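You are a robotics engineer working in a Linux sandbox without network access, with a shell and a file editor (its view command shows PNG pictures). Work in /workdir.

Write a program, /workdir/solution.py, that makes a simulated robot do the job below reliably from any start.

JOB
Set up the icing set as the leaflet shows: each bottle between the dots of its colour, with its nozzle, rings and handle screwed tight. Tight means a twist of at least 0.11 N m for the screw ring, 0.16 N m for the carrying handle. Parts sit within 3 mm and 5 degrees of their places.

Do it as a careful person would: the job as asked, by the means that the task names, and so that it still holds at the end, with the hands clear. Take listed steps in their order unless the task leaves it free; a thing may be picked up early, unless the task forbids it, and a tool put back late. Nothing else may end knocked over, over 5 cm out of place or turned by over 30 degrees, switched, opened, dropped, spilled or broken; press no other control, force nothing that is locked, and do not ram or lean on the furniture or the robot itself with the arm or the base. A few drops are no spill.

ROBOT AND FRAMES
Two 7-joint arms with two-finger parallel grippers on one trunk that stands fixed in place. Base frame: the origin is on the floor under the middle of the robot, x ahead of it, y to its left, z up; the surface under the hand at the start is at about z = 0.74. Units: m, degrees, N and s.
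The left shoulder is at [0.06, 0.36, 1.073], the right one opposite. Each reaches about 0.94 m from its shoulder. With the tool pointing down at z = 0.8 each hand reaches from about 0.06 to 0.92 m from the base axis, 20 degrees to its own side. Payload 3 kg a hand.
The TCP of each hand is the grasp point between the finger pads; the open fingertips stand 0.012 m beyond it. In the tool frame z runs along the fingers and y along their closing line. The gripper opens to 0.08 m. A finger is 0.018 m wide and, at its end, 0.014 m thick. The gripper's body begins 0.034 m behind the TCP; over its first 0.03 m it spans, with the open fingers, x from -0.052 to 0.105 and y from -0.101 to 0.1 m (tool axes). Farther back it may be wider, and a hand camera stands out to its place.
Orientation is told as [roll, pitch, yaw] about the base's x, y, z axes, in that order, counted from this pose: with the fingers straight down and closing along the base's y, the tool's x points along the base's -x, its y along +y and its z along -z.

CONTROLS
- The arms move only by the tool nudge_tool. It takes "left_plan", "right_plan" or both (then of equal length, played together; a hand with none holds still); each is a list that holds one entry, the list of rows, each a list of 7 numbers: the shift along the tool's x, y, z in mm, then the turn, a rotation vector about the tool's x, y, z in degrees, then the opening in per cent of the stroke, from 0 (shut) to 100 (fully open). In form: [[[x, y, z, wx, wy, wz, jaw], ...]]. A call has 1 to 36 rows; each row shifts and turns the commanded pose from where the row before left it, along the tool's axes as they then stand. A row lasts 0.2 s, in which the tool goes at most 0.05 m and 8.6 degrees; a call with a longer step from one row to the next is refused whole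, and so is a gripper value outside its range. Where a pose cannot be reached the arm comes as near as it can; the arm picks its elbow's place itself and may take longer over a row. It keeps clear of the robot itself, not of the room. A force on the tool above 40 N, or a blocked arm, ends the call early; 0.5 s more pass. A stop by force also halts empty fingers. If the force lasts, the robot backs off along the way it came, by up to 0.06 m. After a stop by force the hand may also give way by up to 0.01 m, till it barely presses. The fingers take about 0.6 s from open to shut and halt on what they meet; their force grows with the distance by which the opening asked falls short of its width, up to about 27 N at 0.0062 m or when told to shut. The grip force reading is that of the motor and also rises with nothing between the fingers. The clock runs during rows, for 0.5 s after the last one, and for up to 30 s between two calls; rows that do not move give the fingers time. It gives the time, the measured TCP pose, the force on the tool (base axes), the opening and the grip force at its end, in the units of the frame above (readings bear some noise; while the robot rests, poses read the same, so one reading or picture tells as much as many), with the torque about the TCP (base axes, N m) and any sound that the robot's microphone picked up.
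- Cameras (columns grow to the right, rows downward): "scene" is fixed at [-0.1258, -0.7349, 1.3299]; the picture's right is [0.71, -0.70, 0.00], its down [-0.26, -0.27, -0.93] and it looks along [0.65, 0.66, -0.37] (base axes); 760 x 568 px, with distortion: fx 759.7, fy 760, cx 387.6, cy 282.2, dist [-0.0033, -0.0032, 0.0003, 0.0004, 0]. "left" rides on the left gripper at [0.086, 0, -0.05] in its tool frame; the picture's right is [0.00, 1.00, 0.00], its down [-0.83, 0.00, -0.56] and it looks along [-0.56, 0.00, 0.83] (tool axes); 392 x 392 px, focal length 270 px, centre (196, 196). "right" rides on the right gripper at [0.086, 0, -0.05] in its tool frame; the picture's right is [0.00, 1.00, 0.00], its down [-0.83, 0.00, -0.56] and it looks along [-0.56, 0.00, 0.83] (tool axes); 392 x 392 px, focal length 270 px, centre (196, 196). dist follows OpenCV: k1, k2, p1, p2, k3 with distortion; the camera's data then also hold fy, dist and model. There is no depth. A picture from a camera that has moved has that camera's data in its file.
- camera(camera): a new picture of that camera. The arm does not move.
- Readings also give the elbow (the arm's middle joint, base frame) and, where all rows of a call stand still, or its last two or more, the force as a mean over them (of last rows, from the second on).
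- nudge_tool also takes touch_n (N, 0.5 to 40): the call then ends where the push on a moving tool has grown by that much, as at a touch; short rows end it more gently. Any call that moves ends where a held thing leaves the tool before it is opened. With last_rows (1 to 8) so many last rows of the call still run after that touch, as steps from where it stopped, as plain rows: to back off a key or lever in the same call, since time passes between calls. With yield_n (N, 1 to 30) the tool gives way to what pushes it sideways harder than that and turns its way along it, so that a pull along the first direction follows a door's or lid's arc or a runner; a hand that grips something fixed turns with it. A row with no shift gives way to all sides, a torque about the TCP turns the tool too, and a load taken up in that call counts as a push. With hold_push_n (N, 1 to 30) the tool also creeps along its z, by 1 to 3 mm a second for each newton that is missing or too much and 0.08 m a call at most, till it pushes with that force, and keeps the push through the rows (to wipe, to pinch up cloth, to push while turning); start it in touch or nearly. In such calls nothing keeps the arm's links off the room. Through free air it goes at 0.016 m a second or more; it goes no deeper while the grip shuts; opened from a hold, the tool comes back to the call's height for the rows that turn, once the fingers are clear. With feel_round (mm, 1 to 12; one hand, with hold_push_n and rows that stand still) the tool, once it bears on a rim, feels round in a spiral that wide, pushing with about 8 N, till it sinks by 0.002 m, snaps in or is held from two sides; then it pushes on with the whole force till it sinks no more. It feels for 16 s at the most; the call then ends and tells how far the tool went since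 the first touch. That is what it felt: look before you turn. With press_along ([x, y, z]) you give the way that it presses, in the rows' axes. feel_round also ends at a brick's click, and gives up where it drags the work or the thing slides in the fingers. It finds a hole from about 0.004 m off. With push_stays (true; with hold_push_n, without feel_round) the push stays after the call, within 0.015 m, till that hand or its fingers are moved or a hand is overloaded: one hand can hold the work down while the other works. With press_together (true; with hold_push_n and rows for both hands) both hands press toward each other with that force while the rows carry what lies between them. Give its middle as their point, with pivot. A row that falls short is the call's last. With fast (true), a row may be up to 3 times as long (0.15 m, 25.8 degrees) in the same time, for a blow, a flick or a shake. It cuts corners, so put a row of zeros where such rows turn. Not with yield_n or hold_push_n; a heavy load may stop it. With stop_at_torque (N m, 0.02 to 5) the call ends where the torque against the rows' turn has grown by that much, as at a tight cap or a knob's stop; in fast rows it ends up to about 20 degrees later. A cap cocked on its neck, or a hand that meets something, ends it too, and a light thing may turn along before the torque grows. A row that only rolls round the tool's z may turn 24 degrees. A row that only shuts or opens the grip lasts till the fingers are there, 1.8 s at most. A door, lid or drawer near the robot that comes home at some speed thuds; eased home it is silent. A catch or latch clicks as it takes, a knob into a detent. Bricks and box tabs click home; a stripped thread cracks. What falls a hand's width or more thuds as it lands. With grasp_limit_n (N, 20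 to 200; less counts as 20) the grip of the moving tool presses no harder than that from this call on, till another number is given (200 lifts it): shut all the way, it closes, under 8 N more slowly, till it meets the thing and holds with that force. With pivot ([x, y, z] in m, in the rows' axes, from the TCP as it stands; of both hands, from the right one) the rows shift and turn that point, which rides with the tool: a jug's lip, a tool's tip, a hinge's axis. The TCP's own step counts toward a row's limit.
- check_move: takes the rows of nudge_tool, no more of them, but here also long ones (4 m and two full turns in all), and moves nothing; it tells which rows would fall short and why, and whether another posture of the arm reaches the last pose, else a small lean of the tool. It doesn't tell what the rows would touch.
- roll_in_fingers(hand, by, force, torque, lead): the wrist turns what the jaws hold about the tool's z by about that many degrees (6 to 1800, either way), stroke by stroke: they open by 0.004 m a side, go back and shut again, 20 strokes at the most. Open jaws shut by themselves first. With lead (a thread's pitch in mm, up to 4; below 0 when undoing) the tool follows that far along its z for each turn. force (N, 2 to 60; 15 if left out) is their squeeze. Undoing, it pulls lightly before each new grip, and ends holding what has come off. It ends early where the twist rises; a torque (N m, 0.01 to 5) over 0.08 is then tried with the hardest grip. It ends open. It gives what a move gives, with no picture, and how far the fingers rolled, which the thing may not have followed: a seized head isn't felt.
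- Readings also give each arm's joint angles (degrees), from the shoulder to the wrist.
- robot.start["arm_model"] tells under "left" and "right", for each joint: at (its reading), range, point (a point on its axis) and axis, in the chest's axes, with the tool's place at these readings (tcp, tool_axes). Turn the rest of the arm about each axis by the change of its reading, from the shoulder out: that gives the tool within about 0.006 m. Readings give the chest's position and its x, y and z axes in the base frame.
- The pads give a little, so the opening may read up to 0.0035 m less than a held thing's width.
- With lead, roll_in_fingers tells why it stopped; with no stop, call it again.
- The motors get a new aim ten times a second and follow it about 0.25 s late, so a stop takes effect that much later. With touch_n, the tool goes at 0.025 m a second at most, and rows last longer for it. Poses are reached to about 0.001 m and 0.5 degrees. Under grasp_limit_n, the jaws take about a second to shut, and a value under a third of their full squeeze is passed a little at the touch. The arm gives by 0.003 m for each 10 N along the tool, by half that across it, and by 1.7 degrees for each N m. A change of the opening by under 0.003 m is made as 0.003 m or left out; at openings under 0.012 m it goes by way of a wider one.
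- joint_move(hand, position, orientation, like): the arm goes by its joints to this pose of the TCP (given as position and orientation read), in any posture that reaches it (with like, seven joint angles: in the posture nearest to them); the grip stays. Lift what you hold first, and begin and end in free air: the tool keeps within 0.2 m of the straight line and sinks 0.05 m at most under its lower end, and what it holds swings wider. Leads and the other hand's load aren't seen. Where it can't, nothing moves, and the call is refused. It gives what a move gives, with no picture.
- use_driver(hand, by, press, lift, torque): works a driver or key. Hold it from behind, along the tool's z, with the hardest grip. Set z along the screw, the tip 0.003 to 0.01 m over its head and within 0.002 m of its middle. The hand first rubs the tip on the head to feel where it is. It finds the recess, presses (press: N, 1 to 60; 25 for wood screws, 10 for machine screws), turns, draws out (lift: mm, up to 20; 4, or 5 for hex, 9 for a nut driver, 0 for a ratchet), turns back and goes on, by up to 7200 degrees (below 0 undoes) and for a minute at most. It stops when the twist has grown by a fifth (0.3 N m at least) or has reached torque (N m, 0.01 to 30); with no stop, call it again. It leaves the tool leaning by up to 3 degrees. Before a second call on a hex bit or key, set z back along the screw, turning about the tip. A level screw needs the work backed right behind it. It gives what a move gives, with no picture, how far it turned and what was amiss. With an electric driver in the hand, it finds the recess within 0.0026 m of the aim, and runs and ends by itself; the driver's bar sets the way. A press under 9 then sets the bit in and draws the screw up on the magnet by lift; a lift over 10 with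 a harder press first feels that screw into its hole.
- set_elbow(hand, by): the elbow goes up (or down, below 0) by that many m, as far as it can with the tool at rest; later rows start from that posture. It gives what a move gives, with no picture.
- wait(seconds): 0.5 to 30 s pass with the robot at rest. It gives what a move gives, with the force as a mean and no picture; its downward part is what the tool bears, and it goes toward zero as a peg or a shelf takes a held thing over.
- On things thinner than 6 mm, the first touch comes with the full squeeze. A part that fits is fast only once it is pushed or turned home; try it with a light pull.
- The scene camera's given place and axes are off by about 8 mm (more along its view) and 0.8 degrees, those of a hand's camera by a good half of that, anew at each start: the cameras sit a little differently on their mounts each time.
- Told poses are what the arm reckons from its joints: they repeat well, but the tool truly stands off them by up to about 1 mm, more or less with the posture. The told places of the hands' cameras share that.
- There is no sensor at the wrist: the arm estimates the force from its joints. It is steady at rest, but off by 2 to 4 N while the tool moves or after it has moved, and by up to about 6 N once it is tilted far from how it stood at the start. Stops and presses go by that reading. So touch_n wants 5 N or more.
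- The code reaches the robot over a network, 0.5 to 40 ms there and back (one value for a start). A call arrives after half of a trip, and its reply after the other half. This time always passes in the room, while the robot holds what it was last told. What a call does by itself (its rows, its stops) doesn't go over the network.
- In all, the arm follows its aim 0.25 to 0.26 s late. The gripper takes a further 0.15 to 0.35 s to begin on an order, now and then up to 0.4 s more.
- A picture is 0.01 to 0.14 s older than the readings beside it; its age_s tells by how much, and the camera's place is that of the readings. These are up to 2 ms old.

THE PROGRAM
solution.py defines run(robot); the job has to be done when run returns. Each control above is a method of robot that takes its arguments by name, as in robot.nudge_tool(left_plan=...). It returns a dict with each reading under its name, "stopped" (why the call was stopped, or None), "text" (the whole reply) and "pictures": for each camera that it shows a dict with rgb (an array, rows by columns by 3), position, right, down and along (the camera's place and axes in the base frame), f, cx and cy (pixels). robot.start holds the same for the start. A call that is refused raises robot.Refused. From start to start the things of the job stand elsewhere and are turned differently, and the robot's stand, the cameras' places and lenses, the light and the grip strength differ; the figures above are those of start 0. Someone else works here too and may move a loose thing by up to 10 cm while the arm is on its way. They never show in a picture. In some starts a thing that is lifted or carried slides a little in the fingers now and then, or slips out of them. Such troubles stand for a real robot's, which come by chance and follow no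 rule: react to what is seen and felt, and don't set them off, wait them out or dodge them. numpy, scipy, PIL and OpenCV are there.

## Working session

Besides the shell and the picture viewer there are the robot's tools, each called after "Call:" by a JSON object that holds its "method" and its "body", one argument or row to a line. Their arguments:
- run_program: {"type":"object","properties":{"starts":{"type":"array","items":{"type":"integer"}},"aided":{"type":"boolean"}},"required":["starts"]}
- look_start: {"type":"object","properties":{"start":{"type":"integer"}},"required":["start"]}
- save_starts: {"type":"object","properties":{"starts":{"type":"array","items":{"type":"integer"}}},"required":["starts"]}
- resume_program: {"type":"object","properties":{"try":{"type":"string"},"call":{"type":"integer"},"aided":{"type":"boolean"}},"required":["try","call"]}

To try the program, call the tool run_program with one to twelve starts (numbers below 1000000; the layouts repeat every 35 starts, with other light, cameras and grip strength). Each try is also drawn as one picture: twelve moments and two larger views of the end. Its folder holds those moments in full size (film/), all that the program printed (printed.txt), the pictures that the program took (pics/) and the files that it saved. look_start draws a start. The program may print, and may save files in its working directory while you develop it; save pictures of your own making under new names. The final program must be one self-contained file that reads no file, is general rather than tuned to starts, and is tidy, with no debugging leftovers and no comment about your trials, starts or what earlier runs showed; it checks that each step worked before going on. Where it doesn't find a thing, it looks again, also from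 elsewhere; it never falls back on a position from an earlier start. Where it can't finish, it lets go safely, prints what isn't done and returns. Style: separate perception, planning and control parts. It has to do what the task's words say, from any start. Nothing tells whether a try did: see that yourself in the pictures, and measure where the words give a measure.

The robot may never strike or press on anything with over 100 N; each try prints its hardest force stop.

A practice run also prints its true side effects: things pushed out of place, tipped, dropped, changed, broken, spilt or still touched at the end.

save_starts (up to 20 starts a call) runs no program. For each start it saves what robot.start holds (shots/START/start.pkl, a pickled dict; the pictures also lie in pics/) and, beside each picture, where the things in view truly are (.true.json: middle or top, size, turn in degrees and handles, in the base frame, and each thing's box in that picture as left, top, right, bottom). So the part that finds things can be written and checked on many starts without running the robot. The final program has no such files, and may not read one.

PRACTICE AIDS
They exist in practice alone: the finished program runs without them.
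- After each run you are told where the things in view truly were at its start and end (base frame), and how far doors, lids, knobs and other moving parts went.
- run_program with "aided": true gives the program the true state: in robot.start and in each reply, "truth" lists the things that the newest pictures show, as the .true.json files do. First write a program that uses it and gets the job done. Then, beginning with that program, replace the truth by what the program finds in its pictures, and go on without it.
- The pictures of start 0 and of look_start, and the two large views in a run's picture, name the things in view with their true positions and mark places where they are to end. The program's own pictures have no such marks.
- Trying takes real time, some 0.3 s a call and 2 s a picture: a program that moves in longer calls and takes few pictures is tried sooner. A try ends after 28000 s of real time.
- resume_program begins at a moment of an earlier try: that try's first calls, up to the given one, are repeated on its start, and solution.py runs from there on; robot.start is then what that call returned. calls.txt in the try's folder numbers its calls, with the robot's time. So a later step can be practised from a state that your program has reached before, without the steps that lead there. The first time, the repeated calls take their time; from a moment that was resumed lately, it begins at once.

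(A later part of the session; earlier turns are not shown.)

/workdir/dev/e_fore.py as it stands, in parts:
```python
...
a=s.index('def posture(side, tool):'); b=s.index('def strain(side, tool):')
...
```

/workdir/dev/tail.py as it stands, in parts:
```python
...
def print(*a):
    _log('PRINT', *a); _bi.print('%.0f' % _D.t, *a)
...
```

Call:
{"method": "run_program", "body": {
  "starts": [234,245,246,248,249,250,251,252,253,254,255,256],
  "aided": false
}}

```text
start 234: the program ran to its end; ended at 871 s after 280 calls; force stops 0; side effects: none; picture: runs/045_start234/film.png
truly, at the start (base frame, m): marble caddy middle [0.563, 0.197, 0.764], turned -79.0 degrees; chocolate icing bottle middle [0.578, 0.485, 0.789], turned -73.0 degrees; silver star nozzle middle [0.768, -0.044, 0.767], turned -106.0 degrees; pink icing bottle middle [0.642, 0.378, 0.789], turned -92.0 degrees; gold round nozzle middle [0.799, 0.062, 0.767], turned -106.0 degrees; green icing bottle middle [0.494, 0.366, 0.789], turned -127.0 degrees; blue leaf nozzle middle [0.784, 0.009, 0.767], turned -106.0 degrees; screw ring middle [0.602, 0.043, 0.747], turned 28.0 degrees; screw ring middle [0.553, -0.03, 0.747], turned 172.0 degrees; screw ring middle [0.539, -0.085, 0.747], turned -74.0 degrees; carrying handle middle [0.752, -0.099, 0.824], turned -106.0 degrees; icing set leaflet middle [0.822, 0.375, 0.873], turned -85.0 degrees; nozzle rack middle [0.775, -0.02, 0.753], turned -106.0 degrees
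truly, at the end (base frame, m): marble caddy middle [0.563, 0.197, 0.764], turned -79.0 degrees; chocolate icing bottle middle [0.581, 0.251, 0.799], turned -19.0 degrees; silver star nozzle middle [0.581, 0.25, 0.861], turned -130.0 degrees; pink icing bottle middle [0.509, 0.187, 0.799], turned -168.0 degrees; gold round nozzle middle [0.508, 0.187, 0.861], turned -30.0 degrees; green icing bottle middle [0.601, 0.155, 0.799], turned 41.0 degrees; blue leaf nozzle middle [0.601, 0.155, 0.861], turned -146.0 degrees; screw ring middle [0.509, 0.187, 0.846], turned 36.0 degrees; screw ring middle [0.601, 0.155, 0.846], turned 167.0 degrees; screw ring middle [0.581, 0.251, 0.846], turned -56.0 degrees; carrying handle middle [0.563, 0.197, 0.845], turned -87.0 degrees
Setback: stopped in row 5 (left hand): the held thing left the tool; the commanded pose is now the measured one.
The icing set is assembled.

start 245: the program ran to its end; ended at 742 s after 228 calls; force stops 0; side effects: none; picture: runs/045_start245/film.png
truly, at the start (base frame, m): marble caddy middle [0.558, 0.251, 0.764], turned -98.0 degrees; chocolate icing bottle middle [0.751, 0.538, 0.789], turned 71.0 degrees; silver star nozzle middle [0.73, -0.03, 0.767], turned -90.0 degrees; pink icing bottle middle [0.702, 0.339, 0.789], turned -92.0 degrees; gold round nozzle middle [0.73, 0.08, 0.767], turned -90.0 degrees; green icing bottle middle [0.531, 0.454, 0.789], turned 160.0 degrees; blue leaf nozzle middle [0.73, 0.025, 0.767], turned -90.0 degrees; screw ring middle [0.599, 0.081, 0.747], turned 47.0 degrees; screw ring middle [0.511, 0.079, 0.747], turned -75.0 degrees; screw ring middle [0.659, 0.037, 0.747], turned -73.0 degrees; carrying handle middle [0.672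, -0.088, 0.754], turned 8.0 degrees; nozzle rack middle [0.73, -0.005, 0.753], turned -90.0 degrees; icing set leaflet middle [0.896, 0.256, 0.873], turned -96.0 degrees
truly, at the end (base frame, m): marble caddy middle [0.558, 0.251, 0.764], turned -98.0 degrees; chocolate icing bottle middle [0.592, 0.296, 0.799], turned 53.0 degrees; silver star nozzle middle [0.592, 0.296, 0.861], turned -68.0 degrees; pink icing bottle middle [0.503, 0.258, 0.799], turned -98.0 degrees; gold round nozzle middle [0.503, 0.258, 0.861], turned -108.0 degrees; green icing bottle middle [0.579, 0.2, 0.799], turned 112.0 degrees; blue leaf nozzle middle [0.579, 0.199, 0.861], turned -49.0 degrees; screw ring middle [0.579, 0.2, 0.846], turned 32.0 degrees; screw ring middle [0.503, 0.258, 0.846], turned -83.0 degrees; screw ring middle [0.592, 0.296, 0.846], turned -108.0 degrees; carrying handle middle [0.558, 0.251, 0.845], turned 28.0 degrees
The icing set is assembled.

start 246: the program ran to its end; ended at 732 s after 221 calls; force stops 0; side effects: none; picture: runs/045_start246/film.png
truly, at the start (base frame, m): marble caddy middle [0.567, 0.215, 0.764], turned 95.0 degrees; chocolate icing bottle middle [0.51, 0.466, 0.789], turned -53.0 degrees; silver star nozzle middle [0.676, -0.076, 0.767], turned -91.0 degrees; pink icing bottle middle [0.672, 0.405, 0.789], turned -69.0 degrees; gold round nozzle middle [0.678, 0.034, 0.767], turned -91.0 degrees; green icing bottle middle [0.501, 0.382, 0.789], turned -125.0 degrees; blue leaf nozzle middle [0.677, -0.021, 0.767], turned -91.0 degrees; screw ring middle [0.569, 0.071, 0.747], turned -71.0 degrees; screw ring middle [0.475, -0.018, 0.747], turned -88.0 degrees; screw ring middle [0.596,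 -0.037, 0.747], turned -70.0 degrees; carrying handle middle [0.675, -0.134, 0.824], turned -91.0 degrees; icing set leaflet middle [0.843, 0.301, 0.873], turned -83.0 degrees; nozzle rack middle [0.676, -0.051, 0.753], turned -91.0 degrees
truly, at the end (base frame, m): marble caddy middle [0.567, 0.215, 0.764], turned 95.0 degrees; chocolate icing bottle middle [0.543, 0.164, 0.799], turned -23.0 degrees; silver star nozzle middle [0.543, 0.164, 0.861], turned -123.0 degrees; pink icing bottle middle [0.622, 0.22, 0.799], turned -85.0 degrees; gold round nozzle middle [0.622, 0.221, 0.861], turned -77.0 degrees; green icing bottle middle [0.534, 0.26, 0.799], turned -143.0 degrees; blue leaf nozzle middle [0.535, 0.26, 0.861], turned -74.0 degrees; screw ring middle [0.622, 0.22, 0.846], turned -37.0 degrees; screw ring middle [0.534, 0.26, 0.846], turned -73.0 degrees; screw ring middle [0.543, 0.164, 0.846], turned -117.0 degrees; carrying handle middle [0.567, 0.215, 0.845], turned -68.0 degrees
Setback: stopped in row 9 (left hand): the held thing left the tool; the commanded pose is now the measured one.
The icing set is assembled.

start 248: the program ran to its end; ended at 739 s after 233 calls; force stops 0; side effects: none; picture: runs/045_start248/film.png
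truly, at the start (base frame, m): marble caddy middle [0.62, 0.167, 0.764], turned 2.0 degrees; chocolate icing bottle middle [0.698, 0.422, 0.789], turned -66.0 degrees; silver star nozzle middle [0.694, -0.171, 0.767], turned -94.0 degrees; pink icing bottle middle [0.696, 0.346, 0.789], turned -100.0 degrees; gold round nozzle middle [0.701, -0.061, 0.767], turned -94.0 degrees; green icing bottle middle [0.451, 0.266, 0.789], turned -124.0 degrees; blue leaf nozzle middle [0.698, -0.116, 0.767], turned -94.0 degrees; screw ring middle [0.576, 0.018, 0.747], turned -66.0 degrees; screw ring middle [0.585, -0.067, 0.747], turned -121.0 degrees; screw ring middle [0.552, -0.159, 0.747], turned -118.0 degrees; carrying handle middle [0.711, -0.232, 0.762], turned -85.0 degrees; icing set leaflet middle [0.844, 0.256, 0.873], turned -91.0 degrees; nozzle rack middle [0.696, -0.146, 0.753], turned -94.0 degrees
truly, at the end (base frame, m): marble caddy middle [0.62, 0.167, 0.764], turned 2.0 degrees; chocolate icing bottle middle [0.57, 0.193, 0.799], turned -117.0 degrees; silver star nozzle middle [0.571, 0.193, 0.861], turned -45.0 degrees; pink icing bottle middle [0.622, 0.111, 0.799], turned -88.0 degrees; gold round nozzle middle [0.623, 0.111, 0.861], turned -84.0 degrees; green icing bottle middle [0.667, 0.197, 0.799], turned -148.0 degrees; blue leaf nozzle middle [0.667, 0.197, 0.861], turned -114.0 degrees; screw ring middle [0.622, 0.111, 0.846], turned -82.0 degrees; screw ring middle [0.667, 0.197, 0.846], turned -118.0 degrees; screw ring middle [0.57, 0.193, 0.846], turned -114.0 degrees; carrying handle middle [0.62, 0.167, 0.845], turned 134.0 degrees
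The icing set is assembled.

start 249: the program ran to its end; ended at 805 s after 253 calls; force stops 0; side effects: none; picture: runs/045_start249/film.png
truly, at the start (base frame, m): marble caddy middle [0.609, 0.094, 0.764], turned -94.0 degrees; chocolate icing bottle middle [0.536, 0.376, 0.789], turned -153.0 degrees; silver star nozzle middle [0.777, -0.126, 0.767], turned -94.0 degrees; pink icing bottle middle [0.636, 0.272, 0.789], turned 26.0 degrees; gold round nozzle middle [0.785, -0.016, 0.767], turned -94.0 degrees; green icing bottle middle [0.51, 0.282, 0.789], turned -114.0 degrees; blue leaf nozzle middle [0.781, -0.071, 0.767], turned -94.0 degrees; screw ring middle [0.53, -0.116, 0.747], turned -10.0 degrees; screw ring middle [0.641, -0.153, 0.747], turned 155.0 degrees; screw ring middle [0.696, -0.141, 0.747], turned -94.0 degrees; carrying handle middle [0.777, -0.169, 0.759], turned 52.0 degrees; icing set leaflet middle [0.876, 0.245, 0.873], turned -93.0 degrees; nozzle rack middle [0.779, -0.101, 0.753], turned -94.0 degrees
truly, at the end (base frame, m): marble caddy middle [0.609, 0.094, 0.764], turned -95.0 degrees; chocolate icing bottle middle [0.64, 0.14, 0.799], turned -124.0 degrees; silver star nozzle middle [0.64, 0.14, 0.861], turned -41.0 degrees; pink icing bottle middle [0.553, 0.099, 0.799], turned -6.0 degrees; gold round nozzle middle [0.553, 0.098, 0.861], turned -59.0 degrees; green icing bottle middle [0.632, 0.044, 0.799], turned -65.0 degrees; blue leaf nozzle middle [0.632, 0.044, 0.861], turned -84.0 degrees; screw ring middle [0.553, 0.099, 0.846], turned -8.0 degrees; screw ring middle [0.64, 0.14, 0.846], turned 161.0 degrees; screw ring middle [0.632, 0.044, 0.846], turned -60.0 degrees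; carrying handle middle [0.609, 0.094, 0.845], turned 138.0 degrees
Setback: the fingers did not close on the ring.
The icing set is assembled.

start 250: the program ran to its end; ended at 818 s after 269 calls; force stops 0; side effects: none; picture: runs/045_start250/film.png
truly, at the start (base frame, m): marble caddy middle [0.627, 0.105, 0.764], turned 108.0 degrees; chocolate icing bottle middle [0.74, 0.383, 0.789], turned 122.0 degrees; silver star nozzle middle [0.784, -0.191, 0.767], turned -89.0 degrees; pink icing bottle middle [0.749, 0.3, 0.789], turned -118.0 degrees; gold round nozzle middle [0.782, -0.081, 0.767], turned -89.0 degrees; green icing bottle middle [0.624, 0.282, 0.789], turned 48.0 degrees; blue leaf nozzle middle [0.783, -0.136, 0.767], turned -89.0 degrees; screw ring middle [0.679, -0.082, 0.747], turned -96.0 degrees; screw ring middle [0.701, -0.137, 0.747], turned 99.0 degrees; screw ring middle [0.582, -0.174, 0.747], turned -61.0 degrees; carrying handle middle [0.785, -0.249, 0.824], turned -89.0 degrees; nozzle rack middle [0.784, -0.166, 0.753], turned -89.0 degrees; icing set leaflet middle [0.939, 0.161, 0.873], turned -93.0 degrees
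truly, at the end (base frame, m): marble caddy middle [0.627, 0.105, 0.764], turned 108.0 degrees; chocolate icing bottle middle [0.616, 0.05, 0.799], turned 78.0 degrees; silver star nozzle middle [0.615, 0.05, 0.861], turned 52.0 degrees; pink icing bottle middle [0.68, 0.122, 0.799], turned -162.0 degrees; gold round nozzle middle [0.679, 0.122, 0.861], turned -62.0 degrees; green icing bottle middle [0.585, 0.142, 0.799], turned 47.0 degrees; blue leaf nozzle middle [0.585, 0.142, 0.861], turned -60.0 degrees; screw ring middle [0.585, 0.142, 0.846], turned -82.0 degrees; screw ring middle [0.616, 0.05, 0.846], turned 110.0 degrees; screw ring middle [0.68, 0.122, 0.846], turned -65.0 degrees; carrying handle middle [0.627, 0.105, 0.845], turned -58.0 degrees
Setback: stopped in row 4 (right hand): the held thing left the tool; the commanded pose is now the measured one.
Setback: stopped in row 1 (left hand): the held thing left the tool; the commanded pose is now the measured one.
The icing set is assembled.

start 251: the program ran to its end; ended at 712 s after 209 calls; force stops 0; side effects: none; picture: runs/045_start251/film.png
truly, at the start (base frame, m): marble caddy middle [0.621, 0.107, 0.764], turned 101.0 degrees; chocolate icing bottle middle [0.617, 0.36, 0.789], turned 157.0 degrees; silver star nozzle middle [0.705, -0.18, 0.767], turned -112.0 degrees; pink icing bottle middle [0.659, 0.277, 0.789], turned -121.0 degrees; gold round nozzle middle [0.747, -0.078, 0.767], turned -112.0 degrees; blue leaf nozzle middle [0.726, -0.129, 0.767], turned -112.0 degrees; screw ring middle [0.471, -0.014, 0.747], turned -79.0 degrees; screw ring middle [0.481, -0.118, 0.747], turned 74.0 degrees; screw ring middle [0.506, -0.238, 0.747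], turned -125.0 degrees; carrying handle middle [0.683, -0.233, 0.824], turned -112.0 degrees; icing set leaflet middle [0.867, 0.288, 0.873], turned -89.0 degrees; nozzle rack middle [0.714, -0.157, 0.753], turned -112.0 degrees
truly, at the end (base frame, m): marble caddy middle [0.621, 0.106, 0.764], turned 101.0 degrees; chocolate icing bottle middle [0.602, 0.054, 0.799], turned 68.0 degrees; silver star nozzle middle [0.602, 0.053, 0.861], turned -114.0 degrees; pink icing bottle middle [0.676, 0.116, 0.799], turned -168.0 degrees; gold round nozzle middle [0.675, 0.116, 0.861], turned -128.0 degrees; green icing bottle middle [0.584, 0.149, 0.799], turned -51.0 degrees; blue leaf nozzle middle [0.584, 0.149, 0.861], turned -64.0 degrees; screw ring middle [0.676, 0.116, 0.846], turned -99.0 degrees; screw ring middle [0.584, 0.149, 0.846], turned 76.0 degrees; screw ring middle [0.602, 0.054, 0.846], turned -114.0 degrees; carrying handle middle [0.621, 0.106, 0.845], turned -93.0 degrees
The icing set is assembled.

start 252: the program ran to its end; ended at 692 s after 202 calls; force stops 0; side effects: none; picture: runs/045_start252/film.png
truly, at the start (base frame, m): marble caddy middle [0.648, 0.086, 0.764], turned 79.0 degrees; chocolate icing bottle middle [0.594, 0.416, 0.789], turned 30.0 degrees; silver star nozzle middle [0.745, -0.186, 0.767], turned -86.0 degrees; pink icing bottle middle [0.73, 0.32, 0.789], turned 145.0 degrees; gold round nozzle middle [0.737, -0.077, 0.767], turned -86.0 degrees; green icing bottle middle [0.601, 0.247, 0.789], turned 64.0 degrees; blue leaf nozzle middle [0.741, -0.131, 0.767], turned -86.0 degrees; screw ring middle [0.541, -0.077, 0.747], turned -115.0 degrees; screw ring middle [0.613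, -0.109, 0.747], turned -87.0 degrees; screw ring middle [0.673, -0.218, 0.747], turned -84.0 degrees; carrying handle middle [0.749, -0.244, 0.824], turned -86.0 degrees; nozzle rack middle [0.743, -0.161, 0.753], turned -86.0 degrees; icing set leaflet middle [0.915, 0.135, 0.873], turned -94.0 degrees
truly, at the end (base frame, m): marble caddy middle [0.648, 0.086, 0.764], turned 79.0 degrees; chocolate icing bottle middle [0.611, 0.044, 0.799], turned 47.0 degrees; silver star nozzle middle [0.611, 0.044, 0.861], turned 63.0 degrees; pink icing bottle middle [0.703, 0.075, 0.799], turned 80.0 degrees; gold round nozzle middle [0.703, 0.075, 0.861], turned -84.0 degrees; green icing bottle middle [0.63, 0.138, 0.799], turned 19.0 degrees; blue leaf nozzle middle [0.63, 0.138, 0.861], turned -55.0 degrees; screw ring middle [0.63, 0.138, 0.846], turned -112.0 degrees; screw ring middle [0.703, 0.075, 0.846], turned -84.0 degrees; screw ring middle [0.611, 0.044, 0.846], turned 0.0 degrees; carrying handle middle [0.648, 0.086, 0.845], turned -56.0 degrees
The icing set is assembled.

start 253: the program ran to its end; ended at 1022 s after 333 calls; force stops 0; side effects: none; picture: runs/045_start253/film.png
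truly, at the start (base frame, m): marble caddy middle [0.583, 0.109, 0.764], turned 3.0 degrees; chocolate icing bottle middle [0.548, 0.453, 0.789], turned -134.0 degrees; silver star nozzle middle [0.791, -0.134, 0.767], turned -95.0 degrees; pink icing bottle middle [0.641, 0.259, 0.789], turned -98.0 degrees; gold round nozzle middle [0.799, -0.025, 0.767], turned -95.0 degrees; green icing bottle middle [0.547, 0.321, 0.789], turned -121.0 degrees; blue leaf nozzle middle [0.795, -0.079, 0.767], turned -95.0 degrees; screw ring middle [0.503, -0.068, 0.747], turned -57.0 degrees; screw ring middle [0.652, -0.037, 0.747], turned -102.0 degrees; screw ring middle [0.706, -0.149, 0.747], turned -97.0 degrees; carrying handle middle [0.765, -0.19, 0.76], turned -152.0 degrees; icing set leaflet middle [0.835, 0.319, 0.873], turned -95.0 degrees
truly, at the end (base frame, m): marble caddy middle [0.583, 0.109, 0.764], turned 3.0 degrees; chocolate icing bottle middle [0.534, 0.134, 0.799], turned -117.0 degrees; silver star nozzle middle [0.534, 0.134, 0.861], turned -78.0 degrees; pink icing bottle middle [0.586, 0.054, 0.799], turned -88.0 degrees; gold round nozzle middle [0.586, 0.054, 0.861], turned -35.0 degrees; green icing bottle middle [0.63, 0.139, 0.799], turned -146.0 degrees; blue leaf nozzle middle [0.63, 0.139, 0.861], turned -59.0 degrees; screw ring middle [0.63, 0.139, 0.846], turned -49.0 degrees; screw ring middle [0.586, 0.054, 0.846], turned -117.0 degrees; screw ring middle [0.534, 0.134, 0.846], turned -64.0 degrees; carrying handle middle [0.583, 0.109, 0.845], turned 64.0 degrees
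Setback: the handle was not found.
The icing set is assembled.

start 254: the program ran to its end; ended at 770 s after 251 calls; force stops 0; side effects: none; picture: runs/045_start254/film.png
truly, at the start (base frame, m): marble caddy middle [0.619, 0.102, 0.764], turned -76.0 degrees; chocolate icing bottle middle [0.545, 0.418, 0.789], turned 84.0 degrees; silver star nozzle middle [0.733, -0.169, 0.767], turned -88.0 degrees; pink icing bottle middle [0.715, 0.264, 0.789], turned -62.0 degrees; gold round nozzle middle [0.73, -0.06, 0.767], turned -88.0 degrees; green icing bottle middle [0.631, 0.276, 0.789], turned -101.0 degrees; blue leaf nozzle middle [0.732, -0.114, 0.767], turned -88.0 degrees; screw ring middle [0.489, -0.065, 0.747], turned -78.0 degrees; screw ring middle [0.583, -0.128, 0.747], turned -111.0 degrees; screw ring middle [0.632, -0.209, 0.747], turned -113.0 degrees; carrying handle middle [0.616, -0.336, 0.754], turned 44.0 degrees; icing set leaflet middle [0.869, 0.242, 0.873], turned -92.0 degrees; nozzle rack middle [0.733, -0.144, 0.753], turned -88.0 degrees
truly, at the end (base frame, m): marble caddy middle [0.619, 0.102, 0.764], turned -76.0 degrees; chocolate icing bottle middle [0.635, 0.156, 0.799], turned -18.0 degrees; silver star nozzle middle [0.635, 0.156, 0.861], turned -43.0 degrees; pink icing bottle middle [0.564, 0.089, 0.799], turned -79.0 degrees; gold round nozzle middle [0.565, 0.089, 0.861], turned -71.0 degrees; green icing bottle middle [0.658, 0.062, 0.799], turned -136.0 degrees; blue leaf nozzle middle [0.657, 0.062, 0.861], turned -80.0 degrees; screw ring middle [0.564, 0.089, 0.846], turned -74.0 degrees; screw ring middle [0.658, 0.062, 0.846], turned -105.0 degrees; screw ring middle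 [0.635, 0.156, 0.846], turned -114.0 degrees; carrying handle middle [0.619, 0.102, 0.845], turned -154.0 degrees
Setback: stopped in row 8 (right hand): the held thing left the tool; the commanded pose is now the measured one.
The icing set is assembled.

start 255: the program ran to its end; ended at 762 s after 236 calls; force stops 0; side effects: none; picture: runs/045_start255/film.png
truly, at the start (base frame, m): marble caddy middle [0.722, 0.113, 0.764], turned -1.0 degrees; chocolate icing bottle middle [0.647, 0.352, 0.789], turned -105.0 degrees; silver star nozzle middle [0.791, -0.134, 0.767], turned -91.0 degrees; pink icing bottle middle [0.796, 0.316, 0.789], turned 106.0 degrees; gold round nozzle middle [0.792, -0.024, 0.767], turned -91.0 degrees; green icing bottle middle [0.552, 0.262, 0.789], turned -58.0 degrees; blue leaf nozzle middle [0.791, -0.079, 0.767], turned -91.0 degrees; screw ring middle [0.665, -0.044, 0.747], turned -57.0 degrees; screw ring middle [0.623, -0.156, 0.747], turned -92.0 degrees; screw ring middle [0.727, -0.108, 0.747], turned -85.0 degrees; carrying handle middle [0.79, -0.192, 0.824], turned -91.0 degrees; icing set leaflet middle [0.953, 0.223, 0.873], turned -93.0 degrees; nozzle rack middle [0.791, -0.109, 0.753], turned -91.0 degrees
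truly, at the end (base frame, m): marble caddy middle [0.721, 0.113, 0.764], turned -1.0 degrees; chocolate icing bottle middle [0.674, 0.143, 0.799], turned -121.0 degrees; silver star nozzle middle [0.674, 0.143, 0.861], turned 26.0 degrees; pink icing bottle middle [0.719, 0.058, 0.799], turned 89.0 degrees; gold round nozzle middle [0.719, 0.058, 0.861], turned -98.0 degrees; green icing bottle middle [0.771, 0.14, 0.799], turned -60.0 degrees; blue leaf nozzle middle [0.771, 0.14, 0.861], turned -22.0 degrees; screw ring middle [0.719, 0.058, 0.846], turned -65.0 degrees; screw ring middle [0.674, 0.143, 0.846], turned -90.0 degrees; screw ring middle [0.771, 0.14, 0.846], turned 30.0 degrees; carrying handle middle [0.721, 0.113, 0.845], turned -51.0 degrees
The icing set is assembled.

start 256: the program ran to its end; ended at 753 s after 214 calls; force stops 0; side effects: none; picture: runs/045_start256/film.png
truly, at the start (base frame, m): marble caddy middle [0.553, 0.191, 0.764], turned -178.0 degrees; chocolate icing bottle middle [0.639, 0.557, 0.789], turned -19.0 degrees; silver star nozzle middle [0.785, -0.045, 0.767], turned -86.0 degrees; pink icing bottle middle [0.728, 0.317, 0.789], turned -172.0 degrees; gold round nozzle middle [0.777, 0.065, 0.767], turned -86.0 degrees; green icing bottle middle [0.71, 0.393, 0.789], turned -4.0 degrees; blue leaf nozzle middle [0.781, 0.01, 0.767], turned -86.0 degrees; screw ring middle [0.699, 0.117, 0.747], turned -79.0 degrees; screw ring middle [0.524, -0.024, 0.747], turned 174.0 degrees; screw ring middle [0.628, -0.108, 0.747], turned -68.0 degrees; carrying handle middle [0.789, -0.102, 0.824], turned -86.0 degrees; nozzle rack middle [0.783, -0.02, 0.753], turned -86.0 degrees; icing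 set leaflet middle [0.874, 0.381, 0.873], turned -92.0 degrees
truly, at the end (base frame, m): marble caddy middle [0.553, 0.191, 0.764], turned -178.0 degrees; chocolate icing bottle middle [0.602, 0.165, 0.799], turned -28.0 degrees; silver star nozzle middle [0.602, 0.165, 0.861], turned -137.0 degrees; pink icing bottle middle [0.551, 0.247, 0.799], turned 91.0 degrees; gold round nozzle middle [0.55, 0.247, 0.861], turned -76.0 degrees; green icing bottle middle [0.505, 0.161, 0.799], turned 30.0 degrees; blue leaf nozzle middle [0.506, 0.162, 0.861], turned -168.0 degrees; screw ring middle [0.551, 0.247, 0.846], turned -98.0 degrees; screw ring middle [0.505, 0.161, 0.846], turned 170.0 degrees; screw ring middle [0.602, 0.165, 0.846], turned -64.0 degrees; carrying handle middle [0.553, 0.191, 0.845], turned -64.0 degrees
Setback: the pink bottle is hemmed in.
The icing set is assembled.
```

```bash
cd /workdir && cat > /tmp/chk.py <<'E'
import numpy as np
# start: caddy(x,y,yaw), chocolate, pink, green (x,y,yaw), silver, gold, blue, handle (x,y)
D={234:[(.563,.197,-79),(.581,.251,-19),(.509,.187,-168),(.601,.155,41),(.581,.25),(.508,.187),(.601,.155),(.563,.197)],
245:[(.558,.251,-98),(.592,.296,53),(.503,.258,-98),(.579,.2,112),(.592,.296),(.503,.258),(.579,.199),(.558,.251)],
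246:[(.567,.215,95),(.543,.164,-23),(.622,.22,-85),(.534,.26,-143),(.543,.164),(.622,.221),(.535,.26),(.567,.215)],
248:[(.62,.167,2),(.57,.193,-117),(.622,.111,-88),(.667,.197,-148),(.571,.193),(.623,.111),(.667,.197),(.62,.167)],
249:[(.609,.094,-95),(.64,.14,-124),(.553,.099,-6),(.632,.044,-65),(.64,.14),(.553,.098),(.632,.044),(.609,.094)],
250:[(.627,.105,108),(.616,.05,78),(.68,.122,-162),(.585,.142,47),(.615,.05),(.679,.122),(.585,.142),(.627,.105)],
251:[(.621,.106,101),(.602,.054,68),(.676,.116,-168),(.584,.149,-51),(.602,.053),(.675,.116),(.584,.149),(.621,.106)],
252:[(.648,.086,79),(.611,.044,47),(.703,.075,80),(.63,.138,19),(.611,.044),(.703,.075),(.63,.138),(.648,.086)],
253:[(.583,.109,3),(.534,.134,-117),(.586,.054,-88),(.63,.139,-146),(.534,.134),(.586,.054),(.63,.139),(.583,.109)],
254:[(.619,.102,-76),(.635,.156,-18),(.564,.089,-79),(.658,.062,-136),(.635,.156),(.565,.089),(.657,.062),(.619,.102)],
255:[(.721,.113,-1),(.674,.143,-121),(.719,.058,89),(.771,.14,-60),(.674,.143),(.719,.058),(.771,.14),(.721,.113)],
256:[(.553,.191,-178),(.602,.165,-28),(.551,.247,91),(.505,.161,30),(.602,.165),(.55,.247),(.506,.162),(.553,.191)]}
for s,d in D.items():
    c=np.array(d[0][:2]); e=[];a=[]
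    for b,n,o in zip(d[1:4],d[4:7],(150,-90,30)):
        t=np.radians(d[0][2]+o); g=c+.055*np.array([np.cos(t),np.sin(t)])
        e+=[np.linalg.norm(g-b[:2]),np.linalg.norm(np.array(n)-b[:2])]; a.append(abs((b[2]-d[0][2]-o+45)%90-45))
    print(s,'max %.1f mm'%(1e3*max(e+[np.linalg.norm(c-d[7])])),'%d deg'%max(a))
E
python /tmp/chk.py; grep -c camera runs/045_start253/calls.txt; ls runs/045_start253/pics/*.png | sed 's/.*\///' | tr '\n' ' '
```

```text
234 max 2.0 mm 1 deg
245 max 1.7 mm 1 deg
246 max 1.5 mm 2 deg
248 max 1.4 mm 1 deg
249 max 1.2 mm 1 deg
250 max 1.3 mm 1 deg
251 max 1.8 mm 3 deg
252 max 1.1 mm 2 deg
253 max 0.9 mm 1 deg
254 max 1.7 mm 3 deg
255 max 1.9 mm 1 deg
256 max 1.6 mm 2 deg
81
000_left.png 000_right.png 000_scene.png 003_left.png 006_left.png 008_left.png 011_left.png 013_left.png 017_left.png 022_right.png 024_right.png 027_right.png 030_right.png 034_right.png 039_right.png 042_right.png 046_right.png 050_right.png 053_right.png 056_right.png 061_right.png 066_right.png 070_left.png 072_left.png 074_left.png 079_right.png 081_right.png 085_left.png 087_left.png 089_left.png 093_right.png 095_right.png 099_left.png 102_left.png 105_left.png 107_left.png 109_left.png 112_right.png 115_right.png 120_left.png 124_left.png 130_left.png 133_left.png 138_left.png 144_left.png 148_left.png 155_left.png 159_left.png 167_left.png 172_left.png 176_left.png 185_left.png 188_left.png 193_left.png 201_right.png 208_right.png 213_right.png 215_right.png 221_right.png 227_right.png 229_right.png 235_right.png 241_right.png 243_right.png 249_right.png 261_right.png 266_left.png 272_left.png 284_left.png 289_right.png 295_right.png 306_right.png 309_left.png 311_left.png 314_left.png 317_right.png 319_right.png 321_right.png 324_right.png 326_right.png 335_right.png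 350_left.png 357_left.png 370_left.png 
```

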